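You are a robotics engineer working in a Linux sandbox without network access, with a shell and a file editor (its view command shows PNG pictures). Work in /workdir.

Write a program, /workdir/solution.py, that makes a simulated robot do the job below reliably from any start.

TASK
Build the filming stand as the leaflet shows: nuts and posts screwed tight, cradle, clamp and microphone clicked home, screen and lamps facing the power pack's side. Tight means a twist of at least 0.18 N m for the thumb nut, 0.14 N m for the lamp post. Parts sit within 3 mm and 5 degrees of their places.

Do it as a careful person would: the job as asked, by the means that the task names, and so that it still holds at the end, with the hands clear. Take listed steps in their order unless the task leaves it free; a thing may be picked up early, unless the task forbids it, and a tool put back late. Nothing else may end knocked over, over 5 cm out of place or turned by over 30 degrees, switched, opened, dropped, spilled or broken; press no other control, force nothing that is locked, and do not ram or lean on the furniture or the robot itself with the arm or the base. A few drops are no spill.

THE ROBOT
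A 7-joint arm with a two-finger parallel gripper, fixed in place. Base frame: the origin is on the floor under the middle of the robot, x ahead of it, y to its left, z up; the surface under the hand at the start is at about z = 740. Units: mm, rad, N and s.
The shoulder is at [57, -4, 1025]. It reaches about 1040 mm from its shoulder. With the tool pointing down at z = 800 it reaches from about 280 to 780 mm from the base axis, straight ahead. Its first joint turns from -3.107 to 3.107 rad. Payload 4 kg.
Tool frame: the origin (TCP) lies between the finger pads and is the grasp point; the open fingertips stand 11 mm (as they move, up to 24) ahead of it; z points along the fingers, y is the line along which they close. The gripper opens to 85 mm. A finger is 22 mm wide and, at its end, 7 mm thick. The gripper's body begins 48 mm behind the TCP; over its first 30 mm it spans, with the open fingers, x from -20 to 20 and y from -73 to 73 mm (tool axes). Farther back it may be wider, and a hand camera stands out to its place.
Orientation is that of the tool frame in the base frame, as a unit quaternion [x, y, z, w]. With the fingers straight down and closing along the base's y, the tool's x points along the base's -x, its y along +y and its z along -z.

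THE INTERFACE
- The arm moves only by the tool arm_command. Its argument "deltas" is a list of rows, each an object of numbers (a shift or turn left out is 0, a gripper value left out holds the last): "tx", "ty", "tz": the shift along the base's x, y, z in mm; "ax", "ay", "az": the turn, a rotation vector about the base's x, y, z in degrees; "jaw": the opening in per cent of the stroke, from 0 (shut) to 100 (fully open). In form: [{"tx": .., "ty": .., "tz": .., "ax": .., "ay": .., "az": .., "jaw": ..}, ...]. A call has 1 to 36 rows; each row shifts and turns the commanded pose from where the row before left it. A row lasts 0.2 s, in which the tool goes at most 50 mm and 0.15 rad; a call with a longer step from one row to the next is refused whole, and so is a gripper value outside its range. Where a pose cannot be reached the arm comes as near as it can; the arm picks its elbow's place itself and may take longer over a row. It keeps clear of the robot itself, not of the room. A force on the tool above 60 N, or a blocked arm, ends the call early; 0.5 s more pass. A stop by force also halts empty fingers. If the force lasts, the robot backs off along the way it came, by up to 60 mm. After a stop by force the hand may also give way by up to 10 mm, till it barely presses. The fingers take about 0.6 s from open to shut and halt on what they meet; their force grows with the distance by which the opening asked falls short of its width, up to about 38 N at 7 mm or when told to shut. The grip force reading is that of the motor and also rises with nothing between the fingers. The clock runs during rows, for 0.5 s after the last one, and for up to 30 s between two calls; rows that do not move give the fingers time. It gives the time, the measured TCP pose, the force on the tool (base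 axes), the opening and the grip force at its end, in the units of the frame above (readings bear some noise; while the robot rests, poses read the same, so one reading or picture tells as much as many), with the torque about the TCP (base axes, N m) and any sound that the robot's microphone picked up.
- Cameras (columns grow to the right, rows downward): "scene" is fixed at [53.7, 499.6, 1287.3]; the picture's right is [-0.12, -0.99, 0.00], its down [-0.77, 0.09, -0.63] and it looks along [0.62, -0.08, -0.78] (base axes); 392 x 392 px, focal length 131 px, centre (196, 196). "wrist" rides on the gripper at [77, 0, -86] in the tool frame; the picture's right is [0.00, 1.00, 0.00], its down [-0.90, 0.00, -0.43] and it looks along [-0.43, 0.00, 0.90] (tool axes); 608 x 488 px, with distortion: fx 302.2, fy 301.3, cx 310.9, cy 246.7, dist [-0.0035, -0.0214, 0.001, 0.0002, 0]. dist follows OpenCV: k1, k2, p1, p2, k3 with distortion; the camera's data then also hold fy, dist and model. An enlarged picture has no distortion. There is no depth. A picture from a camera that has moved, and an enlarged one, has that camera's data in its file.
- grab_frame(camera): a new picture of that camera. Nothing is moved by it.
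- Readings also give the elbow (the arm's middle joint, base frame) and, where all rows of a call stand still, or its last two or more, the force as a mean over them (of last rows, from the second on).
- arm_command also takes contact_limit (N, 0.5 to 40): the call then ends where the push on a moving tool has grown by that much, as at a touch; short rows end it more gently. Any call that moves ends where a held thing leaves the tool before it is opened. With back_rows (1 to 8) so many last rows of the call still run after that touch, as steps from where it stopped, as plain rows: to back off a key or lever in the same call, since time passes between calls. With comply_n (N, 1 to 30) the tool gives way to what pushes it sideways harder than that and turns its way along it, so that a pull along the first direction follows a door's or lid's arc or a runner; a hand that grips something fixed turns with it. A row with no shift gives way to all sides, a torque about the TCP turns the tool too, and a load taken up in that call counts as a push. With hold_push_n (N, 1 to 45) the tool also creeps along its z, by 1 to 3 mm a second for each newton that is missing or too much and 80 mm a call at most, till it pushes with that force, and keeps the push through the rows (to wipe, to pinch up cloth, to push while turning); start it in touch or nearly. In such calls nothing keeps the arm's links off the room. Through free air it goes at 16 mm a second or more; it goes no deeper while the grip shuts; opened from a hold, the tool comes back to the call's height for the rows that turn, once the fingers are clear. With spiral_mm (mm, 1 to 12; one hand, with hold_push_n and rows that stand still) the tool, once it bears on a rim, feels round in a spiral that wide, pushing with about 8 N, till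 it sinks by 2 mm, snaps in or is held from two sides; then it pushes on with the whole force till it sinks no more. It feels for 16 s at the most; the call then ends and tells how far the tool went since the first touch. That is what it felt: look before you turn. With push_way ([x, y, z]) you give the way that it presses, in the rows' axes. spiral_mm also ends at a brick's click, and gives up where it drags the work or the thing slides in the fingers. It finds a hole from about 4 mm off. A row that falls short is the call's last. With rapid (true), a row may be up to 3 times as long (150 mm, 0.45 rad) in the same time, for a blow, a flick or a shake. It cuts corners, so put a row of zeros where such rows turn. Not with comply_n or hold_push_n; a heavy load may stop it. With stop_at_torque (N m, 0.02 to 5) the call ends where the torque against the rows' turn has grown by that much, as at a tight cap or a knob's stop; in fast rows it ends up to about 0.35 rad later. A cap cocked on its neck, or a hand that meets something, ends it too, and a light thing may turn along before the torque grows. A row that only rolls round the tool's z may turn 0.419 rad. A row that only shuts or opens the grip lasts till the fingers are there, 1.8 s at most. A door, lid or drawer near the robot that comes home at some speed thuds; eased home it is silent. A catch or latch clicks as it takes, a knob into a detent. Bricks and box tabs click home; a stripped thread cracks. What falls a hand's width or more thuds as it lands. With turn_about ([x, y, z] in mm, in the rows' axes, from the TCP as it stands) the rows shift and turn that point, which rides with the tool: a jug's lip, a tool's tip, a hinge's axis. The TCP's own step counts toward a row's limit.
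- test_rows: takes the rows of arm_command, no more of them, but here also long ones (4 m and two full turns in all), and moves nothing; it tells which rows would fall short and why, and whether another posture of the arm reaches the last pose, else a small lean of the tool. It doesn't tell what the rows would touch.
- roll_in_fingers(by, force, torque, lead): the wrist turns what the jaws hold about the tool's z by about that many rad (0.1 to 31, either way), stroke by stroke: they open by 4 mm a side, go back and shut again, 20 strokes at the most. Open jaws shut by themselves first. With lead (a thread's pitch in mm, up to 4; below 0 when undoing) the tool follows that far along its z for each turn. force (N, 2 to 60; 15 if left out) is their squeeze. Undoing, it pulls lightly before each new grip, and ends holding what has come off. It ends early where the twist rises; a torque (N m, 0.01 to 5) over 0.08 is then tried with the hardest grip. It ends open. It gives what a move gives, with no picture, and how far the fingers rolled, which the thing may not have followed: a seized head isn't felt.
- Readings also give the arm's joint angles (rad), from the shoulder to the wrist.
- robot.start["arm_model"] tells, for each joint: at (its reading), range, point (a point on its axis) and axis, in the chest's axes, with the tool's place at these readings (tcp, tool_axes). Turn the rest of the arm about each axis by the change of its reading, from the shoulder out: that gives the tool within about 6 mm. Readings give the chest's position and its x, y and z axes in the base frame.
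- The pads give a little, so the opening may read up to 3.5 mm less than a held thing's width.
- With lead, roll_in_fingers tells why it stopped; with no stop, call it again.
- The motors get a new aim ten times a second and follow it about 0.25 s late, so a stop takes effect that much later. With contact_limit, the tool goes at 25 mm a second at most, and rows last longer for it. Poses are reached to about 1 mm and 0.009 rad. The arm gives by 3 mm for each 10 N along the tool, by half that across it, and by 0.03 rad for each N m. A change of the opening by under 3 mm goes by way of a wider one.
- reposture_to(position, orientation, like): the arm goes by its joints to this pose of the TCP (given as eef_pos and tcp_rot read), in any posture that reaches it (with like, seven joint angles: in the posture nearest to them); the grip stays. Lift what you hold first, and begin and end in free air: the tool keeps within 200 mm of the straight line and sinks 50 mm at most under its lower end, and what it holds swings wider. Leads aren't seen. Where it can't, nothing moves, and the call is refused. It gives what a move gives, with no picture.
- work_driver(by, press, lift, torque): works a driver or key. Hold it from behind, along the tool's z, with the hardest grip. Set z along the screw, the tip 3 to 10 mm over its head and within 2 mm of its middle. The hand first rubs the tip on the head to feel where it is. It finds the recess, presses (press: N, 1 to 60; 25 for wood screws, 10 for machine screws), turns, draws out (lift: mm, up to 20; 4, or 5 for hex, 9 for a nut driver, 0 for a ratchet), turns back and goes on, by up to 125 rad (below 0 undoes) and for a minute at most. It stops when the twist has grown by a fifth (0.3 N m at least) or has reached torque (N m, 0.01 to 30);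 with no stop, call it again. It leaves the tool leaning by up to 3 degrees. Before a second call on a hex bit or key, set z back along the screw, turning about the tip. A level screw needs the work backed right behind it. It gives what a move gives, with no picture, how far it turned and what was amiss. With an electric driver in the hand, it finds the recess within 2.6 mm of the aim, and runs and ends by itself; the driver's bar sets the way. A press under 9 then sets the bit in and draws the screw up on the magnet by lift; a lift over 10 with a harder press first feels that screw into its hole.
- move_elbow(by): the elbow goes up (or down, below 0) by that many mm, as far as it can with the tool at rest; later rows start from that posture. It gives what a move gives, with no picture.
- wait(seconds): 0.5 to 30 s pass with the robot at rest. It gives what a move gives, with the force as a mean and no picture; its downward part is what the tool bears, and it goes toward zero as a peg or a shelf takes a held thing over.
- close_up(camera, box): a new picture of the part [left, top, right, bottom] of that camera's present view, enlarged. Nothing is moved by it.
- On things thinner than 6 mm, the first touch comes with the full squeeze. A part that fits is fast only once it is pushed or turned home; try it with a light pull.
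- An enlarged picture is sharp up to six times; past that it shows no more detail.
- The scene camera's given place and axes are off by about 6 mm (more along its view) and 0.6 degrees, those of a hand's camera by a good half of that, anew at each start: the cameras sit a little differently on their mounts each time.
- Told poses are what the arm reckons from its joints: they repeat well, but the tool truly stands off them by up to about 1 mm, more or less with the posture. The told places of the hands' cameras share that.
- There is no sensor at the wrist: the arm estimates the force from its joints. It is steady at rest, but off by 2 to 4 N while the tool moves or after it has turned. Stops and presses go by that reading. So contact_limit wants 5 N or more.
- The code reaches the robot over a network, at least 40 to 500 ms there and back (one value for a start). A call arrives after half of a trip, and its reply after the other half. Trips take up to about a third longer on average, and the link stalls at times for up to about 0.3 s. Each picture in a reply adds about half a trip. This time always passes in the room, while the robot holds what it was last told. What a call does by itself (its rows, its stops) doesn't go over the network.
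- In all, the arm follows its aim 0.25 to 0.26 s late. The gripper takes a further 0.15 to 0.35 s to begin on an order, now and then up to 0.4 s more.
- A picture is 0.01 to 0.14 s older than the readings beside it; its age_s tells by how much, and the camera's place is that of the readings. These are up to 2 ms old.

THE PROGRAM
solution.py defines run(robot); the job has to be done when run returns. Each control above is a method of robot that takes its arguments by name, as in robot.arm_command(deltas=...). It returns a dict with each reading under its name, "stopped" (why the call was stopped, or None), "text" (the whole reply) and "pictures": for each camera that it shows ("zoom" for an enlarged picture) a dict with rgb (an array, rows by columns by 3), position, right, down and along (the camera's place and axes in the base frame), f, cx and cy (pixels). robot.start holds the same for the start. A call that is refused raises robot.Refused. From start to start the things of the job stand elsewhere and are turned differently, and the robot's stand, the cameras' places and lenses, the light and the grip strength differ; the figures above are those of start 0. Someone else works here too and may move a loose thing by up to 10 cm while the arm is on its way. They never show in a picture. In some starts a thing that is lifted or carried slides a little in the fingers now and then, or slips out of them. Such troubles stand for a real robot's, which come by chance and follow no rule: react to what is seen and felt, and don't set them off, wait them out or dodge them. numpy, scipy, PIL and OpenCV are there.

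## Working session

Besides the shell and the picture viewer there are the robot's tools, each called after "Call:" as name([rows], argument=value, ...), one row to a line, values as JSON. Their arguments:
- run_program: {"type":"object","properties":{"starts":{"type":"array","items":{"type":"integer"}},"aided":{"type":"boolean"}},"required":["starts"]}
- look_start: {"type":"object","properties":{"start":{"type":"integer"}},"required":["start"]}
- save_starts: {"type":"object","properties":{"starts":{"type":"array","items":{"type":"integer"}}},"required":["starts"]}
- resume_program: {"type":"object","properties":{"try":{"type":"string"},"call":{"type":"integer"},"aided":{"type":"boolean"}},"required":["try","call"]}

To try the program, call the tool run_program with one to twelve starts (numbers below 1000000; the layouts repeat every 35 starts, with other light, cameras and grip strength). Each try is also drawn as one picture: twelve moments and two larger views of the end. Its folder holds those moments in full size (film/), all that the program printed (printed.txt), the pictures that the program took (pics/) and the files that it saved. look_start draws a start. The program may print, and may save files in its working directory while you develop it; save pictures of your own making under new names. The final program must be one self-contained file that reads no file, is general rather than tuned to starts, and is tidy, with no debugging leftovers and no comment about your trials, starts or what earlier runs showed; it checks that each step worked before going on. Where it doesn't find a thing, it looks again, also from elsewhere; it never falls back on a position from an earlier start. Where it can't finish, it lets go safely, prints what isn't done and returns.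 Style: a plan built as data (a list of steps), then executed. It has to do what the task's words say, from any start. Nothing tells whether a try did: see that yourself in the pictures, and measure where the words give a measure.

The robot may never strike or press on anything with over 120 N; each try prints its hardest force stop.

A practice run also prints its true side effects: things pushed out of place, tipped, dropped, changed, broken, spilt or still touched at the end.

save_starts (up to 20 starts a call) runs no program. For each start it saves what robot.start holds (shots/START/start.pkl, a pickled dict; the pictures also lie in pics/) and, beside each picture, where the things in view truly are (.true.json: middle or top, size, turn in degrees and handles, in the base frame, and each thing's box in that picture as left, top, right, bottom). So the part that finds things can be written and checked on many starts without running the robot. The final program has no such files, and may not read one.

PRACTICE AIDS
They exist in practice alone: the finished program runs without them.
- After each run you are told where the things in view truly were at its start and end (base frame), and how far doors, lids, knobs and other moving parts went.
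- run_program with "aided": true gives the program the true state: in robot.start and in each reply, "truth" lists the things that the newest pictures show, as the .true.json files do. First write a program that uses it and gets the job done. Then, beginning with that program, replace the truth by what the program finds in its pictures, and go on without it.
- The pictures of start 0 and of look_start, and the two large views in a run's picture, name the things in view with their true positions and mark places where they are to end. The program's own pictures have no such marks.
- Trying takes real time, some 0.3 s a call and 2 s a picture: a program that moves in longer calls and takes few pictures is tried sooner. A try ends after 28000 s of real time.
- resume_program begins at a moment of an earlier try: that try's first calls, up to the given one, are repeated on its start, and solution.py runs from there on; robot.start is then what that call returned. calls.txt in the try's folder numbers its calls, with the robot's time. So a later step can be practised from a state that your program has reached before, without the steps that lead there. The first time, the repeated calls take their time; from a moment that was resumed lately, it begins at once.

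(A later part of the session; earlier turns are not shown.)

View /workdir/pics/m.png

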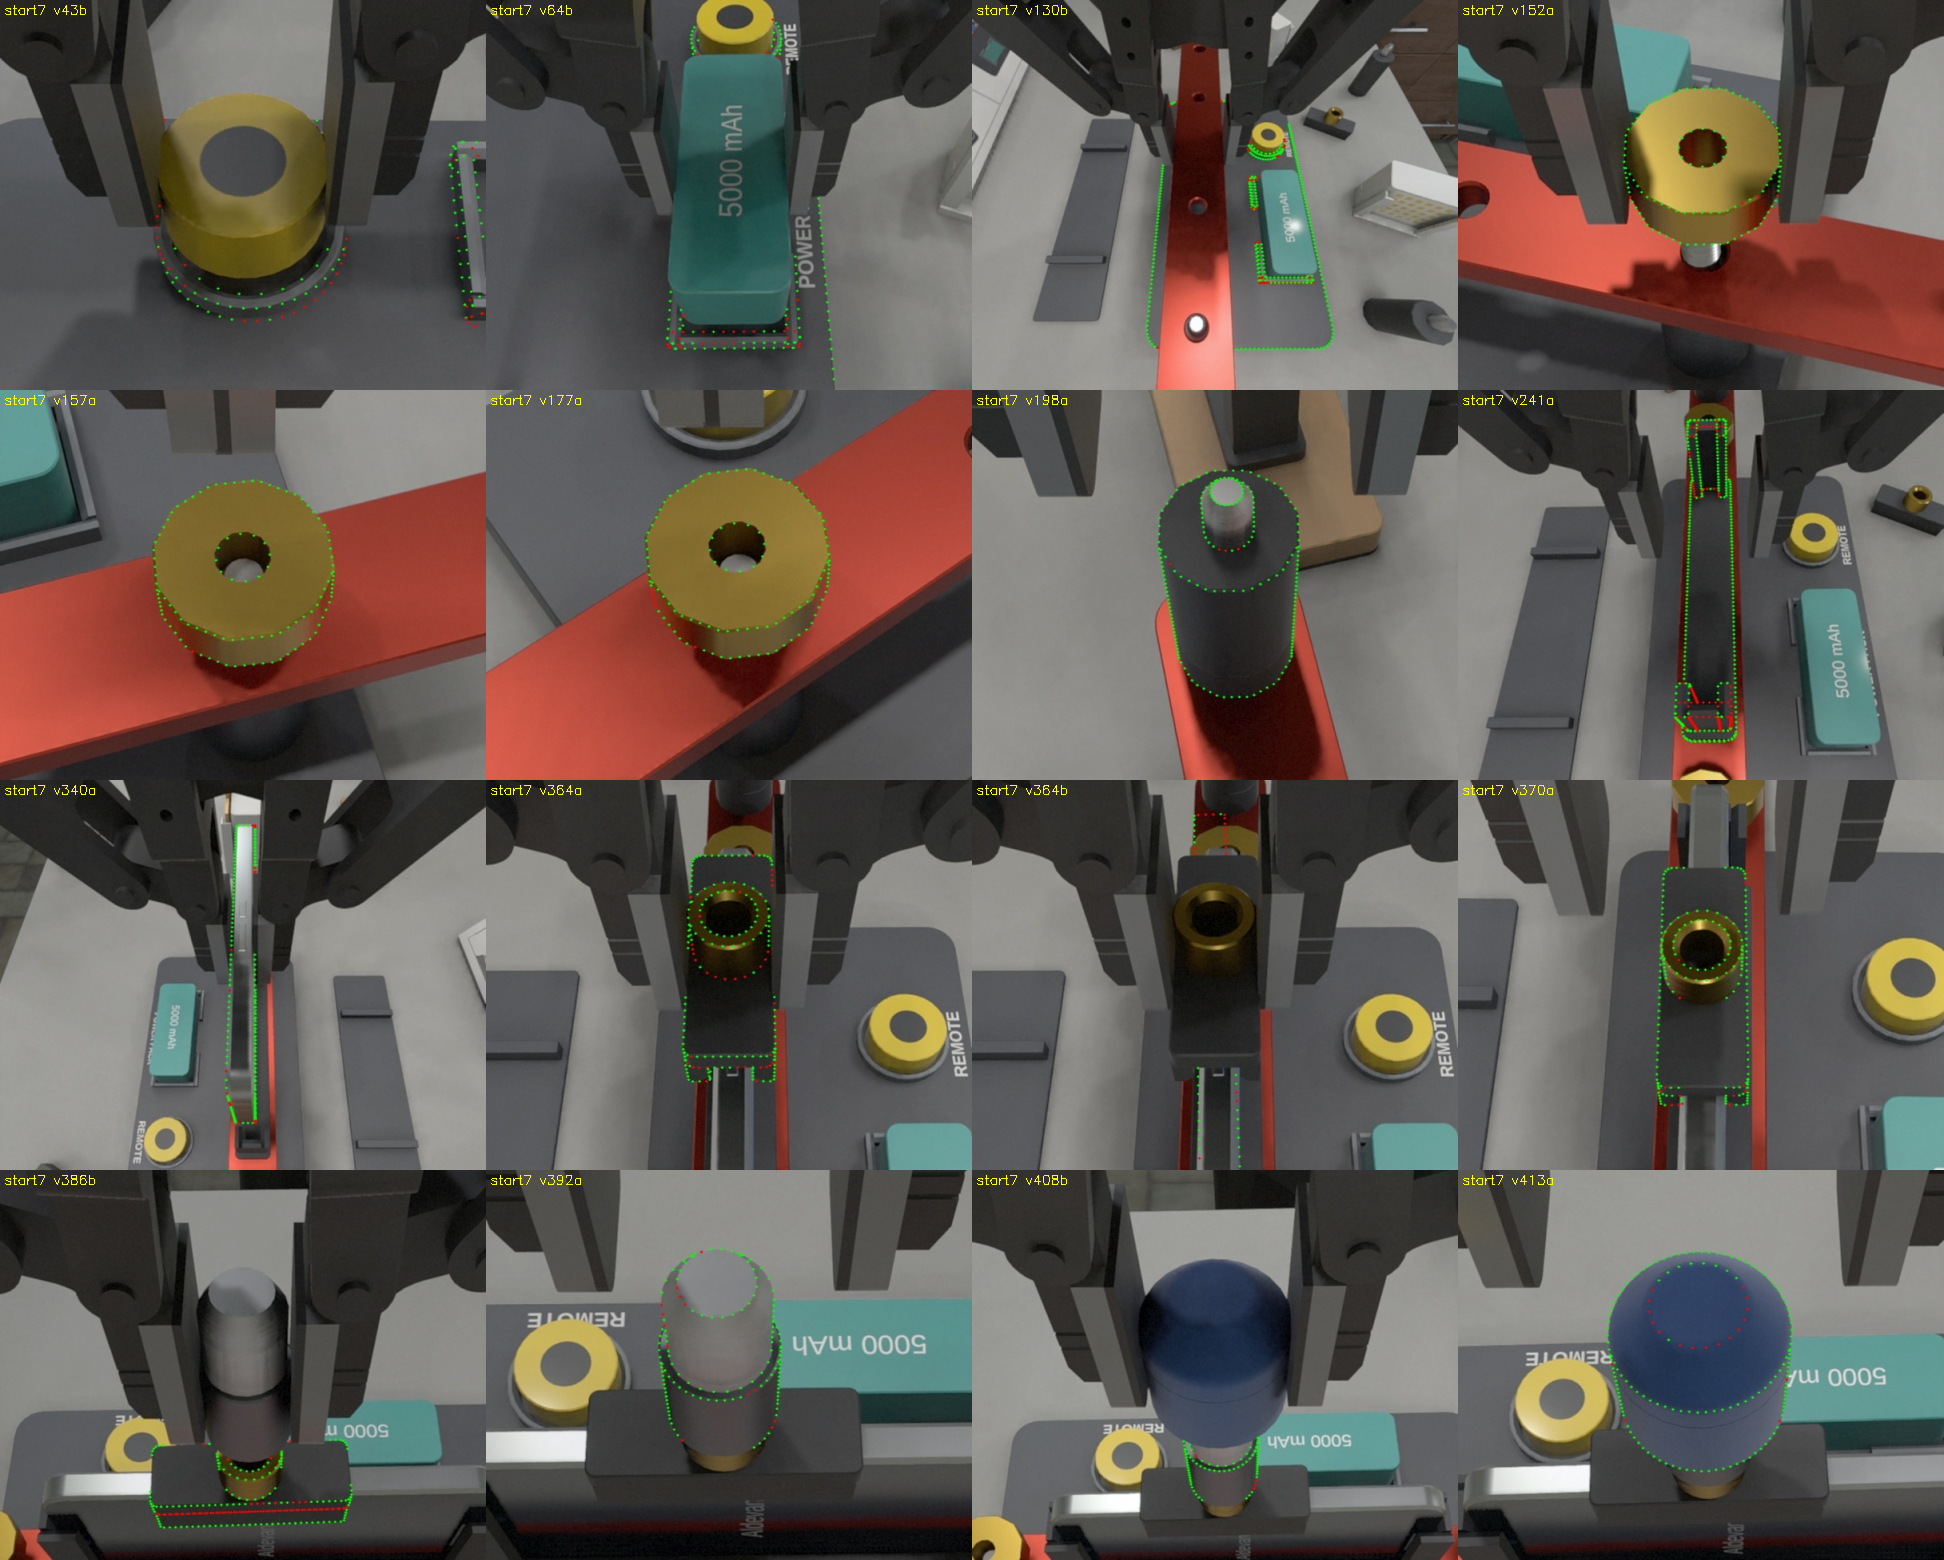

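View /workdir/pics/m1.png

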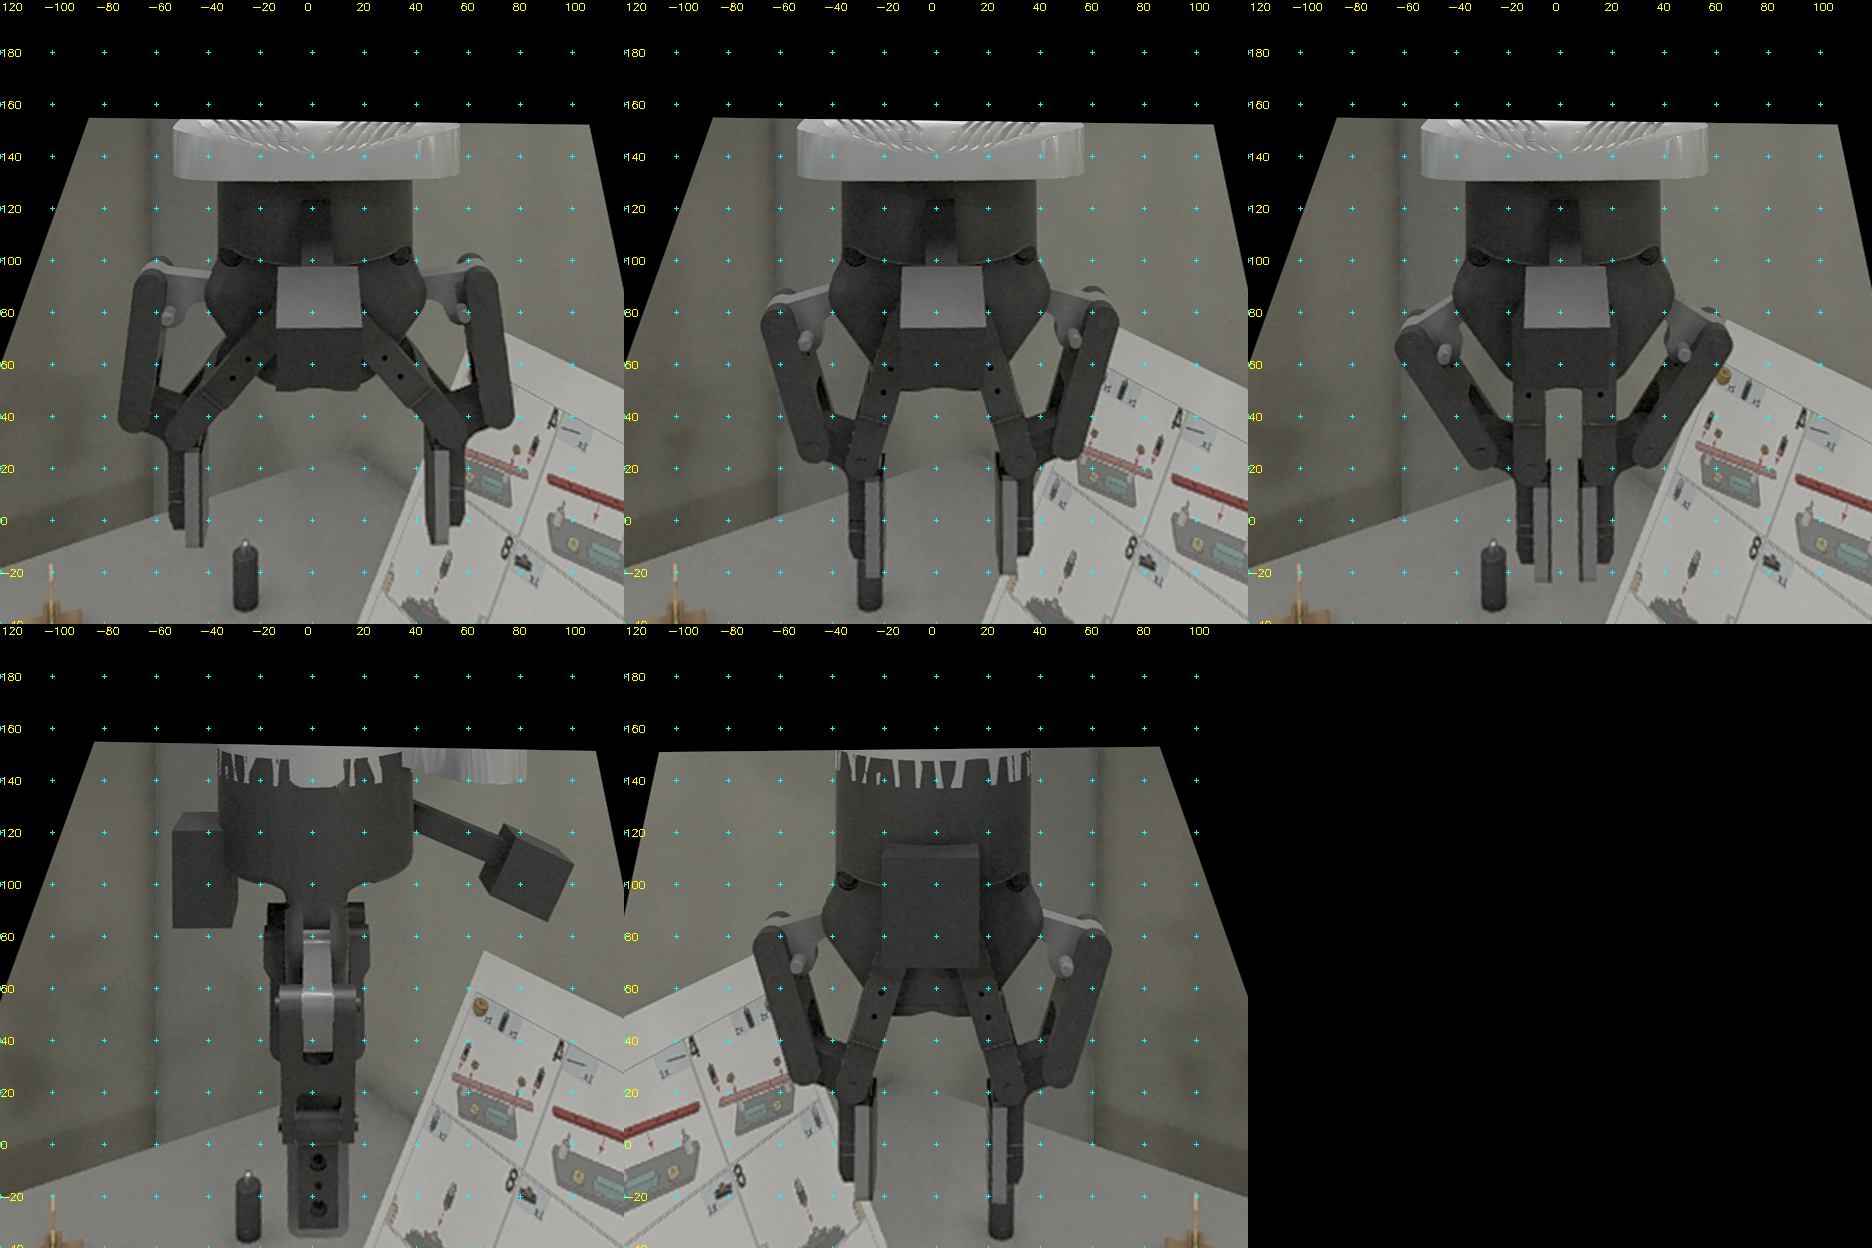

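```bash
cd /workdir && ls && ls src dev runs && wc -l src/*.py dev/*.py && cat src/a_geometry.py src/b_models.py
```

```text
dev
ls_truth.py
pics
runs
shots
solution.py
src
start0
dev:
base.py
base2.py
build.py
feet.pkl
fit0.pkl
hooks.py
lg.sh
lib.py
mont.py
mounts.pkl
par.py
sn.py
spread.py
t1.py
t10.py
t11.py
t12.py
t2.py
t3.py
t4.py
t5.py
t6.py
t7.py
t8.py
t9.py

runs:
002_start1
004_start0
005_start0
006_start0
007_start0
007_start1
007_start10
007_start11
007_start2
007_start3
007_start4
007_start5
007_start6
007_start7
007_start8
007_start9
008_start7
009_start0
010_start19
010_start33
010_start7

src:
a_geometry.py
b_models.py
c_vision.py
d_arm.py
e_scene.py
f_builder.py
g_plan.py
  195 src/a_geometry.py
  130 src/b_models.py
  296 src/c_vision.py
  146 src/d_arm.py
  104 src/e_scene.py
  270 src/f_builder.py
   36 src/g_plan.py
   34 dev/base.py
   52 dev/base2.py
   18 dev/build.py
   51 dev/hooks.py
   66 dev/lib.py
   15 dev/mont.py
   50 dev/par.py
   15 dev/sn.py
   16 dev/spread.py
    9 dev/t1.py
   22 dev/t10.py
    7 dev/t11.py
   22 dev/t12.py
   23 dev/t2.py
   15 dev/t3.py
   22 dev/t4.py
   13 dev/t5.py
   14 dev/t6.py
    7 dev/t7.py
   25 dev/t8.py
   23 dev/t9.py
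 1696 total
"""Builds the filming stand of the leaflet with a one-armed robot and its wrist camera.

Every thing is known as a small solid model. Its pose is found by laying the model's
outline on the edges in the pictures. PLAN lists the leaflet's steps; run() works it off.
Lengths are in mm and angles in degrees; a pose is a 4 x 4 matrix.
"""
from dataclasses import dataclass, field
from functools import cached_property

import cv2
import numpy as np
from scipy.spatial import ConvexHull
from scipy.spatial.transform import Rotation


# ---------------------------------------------------------------- poses

def shift(x=0.0, y=0.0, z=0.0):
    pose = np.eye(4)
    pose[:3, 3] = x, y, z
    return pose


def turn(x=0.0, y=0.0, z=0.0):
    """The pose that turns by this rotation vector."""
    pose = np.eye(4)
    pose[:3, :3] = cv2.Rodrigues(np.radians([x, y, z]).astype(float))[0]
    return pose


def inverse(pose):
    back = np.eye(4)
    back[:3, :3] = pose[:3, :3].T
    back[:3, 3] = -pose[:3, 3] @ pose[:3, :3]
    return back


def carry(pose, points):
    """Points given in the pose's own frame, in the outer frame."""
    return np.asarray(points, float) @ pose[:3, :3].T + pose[:3, 3]


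def rotation_vector(pose):
    return Rotation.from_matrix(pose[:3, :3]).as_rotvec(degrees=True)


def difference(pose, origin):
    """Shift and rotation vector, in the outer axes, that lead from origin to pose."""
    return np.r_[pose[:3, 3] - origin[:3, 3], rotation_vector(pose @ inverse(origin))]


def heading(vector):
    return float(np.degrees(np.arctan2(vector[1], vector[0])))


def wrapped(angle, period=360.0):
    return (angle + period / 2) % period - period / 2


def angle_between(a, b):
    return float(np.degrees(np.arctan2(np.linalg.norm(np.cross(a, b)), np.dot(a, b))))


def length(vector):
    return float(np.linalg.norm(vector))


def thinned(rows, count):
    """At most count of the rows, evenly spread."""
    return rows if len(rows) <= count else rows[((np.arange(count) + 0.5) * len(rows) / count).astype(int)]


# ---------------------------------------------------------------- solid models

class Solid:
    """A convex piece of a thing. A mark (a hole or a print) is a flat piece on a surface."""

    def __init__(self, corners, colour=None, mark=False, drawn=True):
        self.corners = np.asarray(corners, float)
        self.colour, self.mark, self.drawn = colour, mark, drawn
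        hull = ConvexHull(self.corners)
        self.planes = hull.equations[np.unique(hull.equations.round(4), axis=0, return_index=True)[1]]
        self.triangles = self.corners[hull.simplices]
        self.normals = hull.equations[:, :3]
        self.edges = [(*self.corners[np.delete(hull.simplices[i], k)], self.normals[i], self.normals[j])
                      for i, neighbours in enumerate(hull.neighbors) for k, j in enumerate(neighbours)
                      if drawn and j > i and self.normals[i] @ self.normals[j] < 0.9999]

    def moved(self, pose):
        return Solid(carry(pose, self.corners), self.colour, self.mark, self.drawn)

    def hides(self, points, eye):
        """Which of the points lie behind or within this piece, seen from the eye."""
        height = points @ self.planes[:, :3].T + self.planes[:, 3] + 0.03
        rise = (eye - points) @ self.planes[:, :3].T
        crossing = -height / np.where(np.abs(rise) < 1e-9, 1e-9, rise)
        enters = np.where(rise <= -1e-9, crossing, 0).max(axis=1)
        leaves = np.where(rise > -1e-9, crossing, 1).min(axis=1)
        return np.maximum(enters, 0) < leaves


class Shape:
    """A thing's pieces, with sample points on their edges and on their faces."""

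    def __init__(self, solids, spacing):
        self.solids = solids
        corners = np.vstack([s.corners for s in solids])
        self.corners = corners[ConvexHull(corners).vertices]
        self.low, self.high = corners.min(axis=0), corners.max(axis=0)
        self.middle = (self.low + self.high) / 2
        self.radius = np.linalg.norm(corners - self.middle, axis=1).max()
        self._sample_edges(spacing)
        self._sample_faces()
        self.skin = np.vstack([corners, self.points, self.spots])

    def _sample_edges(self, spacing):
        rows = []
        for solid in self.solids:
            for a, b, one, other in solid.edges:
                span = length(b - a)
                if span < 0.3 or (solid.mark and max(one[2], other[2]) < 0.9):
                    continue
                count = max(1, round(span / spacing))
                rows += [np.r_[a + (b - a) * (i + 0.5) / count, (b - a) / count, one, other] for i in range(count)]
        self.points, self.strokes, self.one_side, self.other_side = np.split(np.array(rows), 4, axis=1)
        self.sharp = (self.one_side * self.other_side).sum(axis=1) < 0.8

    def _sample_faces(self, count=500):
        solids = [s for s in self.solids if s.colour] or self.solids
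        triangles = np.vstack([s.triangles for s in solids])
        areas = np.linalg.norm(np.cross(triangles[:, 1] - triangles[:, 0], triangles[:, 2] - triangles[:, 0]), axis=1)
        chosen = np.searchsorted(np.cumsum(areas) / areas.sum(), (np.arange(count) + 0.5) / count)
        shares = np.random.default_rng(0).dirichlet([1, 1, 1], count)
        self.spots = (triangles[chosen] * shares[:, :, None]).sum(axis=1)
        self.spot_normals = np.vstack([s.normals for s in solids])[chosen]
        self.spot_colours = np.array([s.colour for s in solids for _ in s.normals])[chosen]

    def hides(self, points, eye):
        hidden = np.zeros(len(points), bool)
        for solid in self.solids:
            hidden[~hidden] = solid.hides(points[~hidden], eye)
        return hidden

    def outline(self, eye):
        """Points and strokes of the edges that are seen from the eye."""
        sight = eye - self.points
        one = (sight * self.one_side).sum(axis=1) > 0
        other = (sight * self.other_side).sum(axis=1) > 0
        drawn = np.flatnonzero((one != other) | (one & self.sharp))
        drawn = drawn[~self.hides(self.points[drawn], eye)]
        return self.points[drawn], self.strokes[drawn]

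    def surface(self, eye):
        """Points and colours of the faces that are seen from the eye."""
        facing = np.flatnonzero(((eye - self.spots) * self.spot_normals).sum(axis=1) > 0)
        facing = facing[~self.hides(self.spots[facing], eye)]
        return self.spots[facing], self.spot_colours[facing]

    def distance(self, points):
        """About how far the points are from the thing; never more than they truly are."""
        return np.min([(points @ s.planes[:, :3].T + s.planes[:, 3]).max(axis=1)
                       for s in self.solids if not s.mark], axis=0)


def box(xs, ys, zs, colour=None):
    return Solid([(x, y, z) for x in xs for y in ys for z in zs], colour)


def slab(long, wide, corner, zs, colour=None):
    """A box about the z axis with rounded upright edges."""
    arc = np.radians(np.linspace(0, 90, 5))
    return Solid([(sx * (long / 2 - corner * (1 - np.cos(a))), sy * (wide / 2 - corner * (1 - np.sin(a))), z)
                  for sx in (-1, 1) for sy in (-1, 1) for a in arc for z in zs], colour)


def lathe(profile, colour=None, at=(0.0, 0.0), sides=24, mark=False):
    """An upright round piece with this list of (radius, height)."""
    angles = np.arange(sides) * 2 * np.pi / sides
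    return Solid([(at[0] + r * np.cos(a), at[1] + r * np.sin(a), z) for r, z in profile for a in angles], colour, mark)


def disc(radius, z, colour=None, at=(0.0, 0.0), sides=24):
    return lathe([(radius, z - 0.1), (radius, z + 0.1)], colour, at, sides, mark=True)


def lid(long, wide, z, colour):
    return Solid(box((-long / 2, long / 2), (-wide / 2, wide / 2), (z - 0.1, z + 0.1)).corners, colour, drawn=False)


def mirrored(solids, axis=0):
    """The pieces together with their mirror images."""
    flip = np.eye(4)
    flip[axis, axis] = -1
    return list(solids) + [s.moved(flip) for s in solids]



# ---------------------------------------------------------------- the things
# A thing's origin lies in the middle of the face that it finally rests on; its front is at -y.

FOOT = Shape([slab(230, 130, 12, (0, 12), "dark"),
              *mirrored([lathe([(3.85, 12), (3.85, 70), (2.9, 71)], at=(94, 28))]),
              *[s.moved(shift(-30, -36)) for s in mirrored([*mirrored([box((15, 44.2), (15.8, 19.2), (12, 17.5))], 1),
                                                           box((40.8, 44.2), (-19.2, 19.2), (12, 17.5))])],
              lathe([(18.6, 12), (18.6, 17.5)], at=(55, -36)), disc(15.8, 17.5, at=(55, -36))], 3.0)
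REMOTE = Shape([lathe([(14.9, 0), (14.9, 14.8)], "yellow"), disc(7.3, 14.8, "grey")], 1.5)
PACK = Shape([slab(79.8, 29.8, 5, (0, 23.9), "teal")], 2.0)
SPACER = Shape([lathe([(10.95, 0), (10.95, 34.8)], "grey"), disc(4.6, 34.8, "dark")], 1.5)
BAR = Shape([slab(326, 30, 8, (0, 7.8), "red"),
             *mirrored([lathe([(2.9, 8), (2.9, 16), (2.0, 17)], at=(148, 0)),
                        disc(4.5, 7.8, at=(94, 0)), disc(4.15, 7.8, at=(40, 0))])], 3.0)
NUT = Shape([lathe([(13.9, 5), (13.9, 14.9)], "yellow", sides=12), lathe([(9, 0), (9, 5)], sides=12),
             disc(4.25, 14.9, "dark", sides=12)], 1.5)
POST = Shape([lathe([(11.45, 0), (11.45, 44.6)], "dark", sides=12), lathe([(4, 44.6), (4, 53), (2.45, 55.5)])], 1.5)
CRADLE = Shape([slab(138, 22, 4, (0, 5), "dark"),
                *mirrored([box((61, 65.3), (-8.6, 8.6), (5, 45), "dark"),
                           *mirrored([box((55, 65.3), (4.6, 8.6), (5, 45), "dark")], 1),
                           lathe([(2.7, -7), (3.7, -5.5), (3.7, 0)], at=(40, 0), sides=12)])], 2.0)
LAMP = Shape([slab(56, 26, 3, (0, 47.8), "grey"), lid(55, 25, 47.8, "white"), box((-28, 28), (-19.6, -13), (0, 4)),
              *mirrored([box((25.6, 28), (-17, -13.4), (4, 43)), box((22, 28), (-19.6, -17), (4, 43))])], 1.5)
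PHONE = Shape([slab(119.8, 56.8, 6.5, (-4, 4), "any").moved(shift(z=28.4) @ turn(x=90))], 2.0)
FILTER = Shape([box((-24.8, 24.8), (-1.15, 1.15), (0, 43), "wood"),
                box((-10.8, 10.8), (-1.15, 1.15), (42, 58.2), "wood")], 1.5)
CLAMP = Shape([slab(49.8, 17.4, 2, (0, 4.5), "dark"), *mirrored([box((-24, 24), (4.4, 8.7), (-8, 0), "dark")], 1),
               lathe([(7.7, 4.5), (7.7, 15)], "yellow"), disc(5.5, 15, "dark")], 1.5)
MICROPHONE = Shape([lathe([(9.4, 0), (9.4, 22)], "any"), lathe([(8, 22), (8, 36), (5.55, 40)], "grey"),
                    lathe([(2.7, -9), (3.8, -7.5), (3.8, 0)])], 1.5)
WINDSCREEN = Shape([lathe([(14.9, 0), (14.9, 23.8), (7.7, 31.2)], "blue")], 1.5)

BAR_REST = Shape([slab(200, 50, 3, (0, 3), "dark"), *mirrored([box((57, 63), (-25, 25), (3, 11), "dark")])], 3.0)
CRADLE_BLOCK = Shape([slab(175, 50, 4, (0, 12), "wood"), lid(170, 26, 12, "any")], 2.5)
PHONE_BLOCK = Shape([slab(150, 50, 3, (0, 6), "wood"), box((-67.2, 67.2), (-10.2, 10.2), (6, 20), "wood")], 2.5)
FILTER_BLOCK = Shape([slab(160, 50, 3, (0, 6), "wood"), *mirrored([box((11, 73), (-7, 7), (6, 20), "wood")])], 2.5)
PUCK = Shape([lathe([(19.95, 0), (19.95, 13.9)], "wood")], 1.5)
LEAFLET = Shape([box((-210, 210), (0, 297), (0, 3.5), "grey").moved(turn(x=62))], 8.0)

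# A finger, from the middle of its pad's tip, and the rest of the hand, in the tool's frame.
PAD = Shape([box((-11, 11), (0, 1.45), (-36.8, 0)), box((-11, 11), (1.45, 6.5), (-36.8, 0))], 1.5)
LINKS = Shape([box((-7.5, 7.5), (6.6, 13), (-42, -6)), box((-19.5, 19.5), (1.6, 14), (-62, -38)),
               Solid([(x, y, z) for x in (-14, 14) for y, z in ((12, -40), (32, -43), (34, -60), (12, -60))])], 4.0)
FINGER = Shape(PAD.solids + LINKS.solids, 4.0)
PALM = Shape([box((-20, 20), (-72, 72), (-100, -50)), lathe([(38, -100), (46, -140), (46, -330)], sides=12),
              box((62, 98), (-14, 14), (-120, -80)), box((-56, -30), (-17, 17), (-122, -76)),
              box((30, 82), (-46, 46), (-170, -135))], 8.0)


def fingertip(opening):
    """How far the fingertips stand ahead of the TCP; they swing on an arc."""
    return np.sqrt(57.15 ** 2 - (opening / 2 - 5.5) ** 2) - 32.4


def finger_poses(opening):
    return [turn(z=side) @ shift(0, opening / 2, fingertip(opening)) for side in (0, 180)]


@dataclass(eq=False)
class Grip:
    """The fingers close on this point of a part, along one of these headings, their tips depth beyond it."""
    point: tuple
    depth: float
    width: float
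    headings: tuple


@dataclass(eq=False)
class Kind:
    """A sort of thing. After a turn by period about its z it is the same again (0: it is round)."""
    name: str
    shape: Shape
    period: float
    grips: tuple = ()
    count: int = 1


ALL_ROUND, ON_FLATS = tuple(range(0, 360, 15)), tuple(range(15, 360, 30))
LENGTHWISE, CROSSWISE = (0, 180), (90, 270)
KINDS = {kind.name: kind for kind in [
    Kind("foot", FOOT, 360),
    Kind("leaflet", LEAFLET, 360),
    Kind("bar rest", BAR_REST, 180),
    Kind("cradle block", CRADLE_BLOCK, 180),
    Kind("phone block", PHONE_BLOCK, 180),
    Kind("filter block", FILTER_BLOCK, 180),
    Kind("microphone block", PUCK, 0),
    Kind("remote", REMOTE, 0, (Grip((0, 0, 11), 3.5, 30, ALL_ROUND), Grip((0, 0, 11), 1, 30, ALL_ROUND))),
    Kind("power pack", PACK, 180, (Grip((0, 0, 17), 8, 30, CROSSWISE), Grip((0, 0, 18), 4, 30, CROSSWISE))),
    Kind("spacer", SPACER, 0, (Grip((0, 0, 25), 10, 22, ALL_ROUND),), 2),
    Kind("cross bar", BAR, 180, (Grip((0, 0, 4), 7, 30, CROSSWISE),)),
    Kind("thumb nut", NUT, 30, (Grip((0, 0, 10), 6, 27, ON_FLATS), Grip((0, 0, 10), 2, 27, ON_FLATS)), 2),
    Kind("lamp post", POST, 30, (Grip((0, 0, 33), 11, 22.2, ON_FLATS),), 2),
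    Kind("cradle", CRADLE, 180, (Grip((0, 0, 2.5), 1.7, 22, CROSSWISE),)),
    Kind("lamp", LAMP, 360, (Grip((0, 0, 36), 10, 56, LENGTHWISE), Grip((0, 0, 36), 10, 26.4, CROSSWISE)), 2),
    Kind("phone", PHONE, 360, tuple(Grip((x, 0, 44), 11, 8, CROSSWISE) for x in (0, -24, 24))),
    Kind("filter", FILTER, 180, (Grip((0, 0, 52), 5.5, 2.3, CROSSWISE), Grip((0, 0, 52), 1, 2.3, CROSSWISE),
                                 Grip((0, 0, 52), 1, 21.6, LENGTHWISE)), 2),
    Kind("clamp", CLAMP, 180, (Grip((0, 0, 0), 5, 17.4, CROSSWISE), Grip((0, 0, 0), 1, 17.4, CROSSWISE))),
    Kind("microphone", MICROPHONE, 0, (Grip((0, 0, 14), 8, 18.8, ALL_ROUND),)),
    Kind("windscreen", WINDSCREEN, 0, (Grip((0, 0, 15), 8, 30, ALL_ROUND),)),
]}


@dataclass(eq=False)
class Group:
    """What is looked for as one: things at their poses above a point of the table."""
    members: tuple
    period: float
    unseen: tuple = ()

    @cached_property
    def shape(self):
        spacing = max(1.5, max(KINDS[name].shape.radius for name, _ in self.members) / 35)
        return Shape([s.moved(pose) for name, pose in self.members for s in KINDS[name].shape.solids], spacing)


def alone(name):
    return Group(((name, shift(z=-KINDS[name].shape.low[2])),), KINDS[name].period)


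GROUPS = {name: alone(name) for name in ("foot", "leaflet", "cradle block", "remote", "power pack", "spacer",
                                         "thumb nut", "lamp post", "lamp", "clamp", "windscreen")} | {
    "cross bar": Group((("cross bar", shift(z=11)),), 180, (("bar rest", shift()),)),
    "phone": Group((("phone block", shift()), ("phone", shift(z=6))), 180),
    "filter": Group((("filter block", shift()), ("filter", shift(-42, 0, 6)), ("filter", shift(42, 0, 6))), 180),
    "microphone": Group((("microphone block", shift()), ("microphone", shift(z=14))), 0),
}
```

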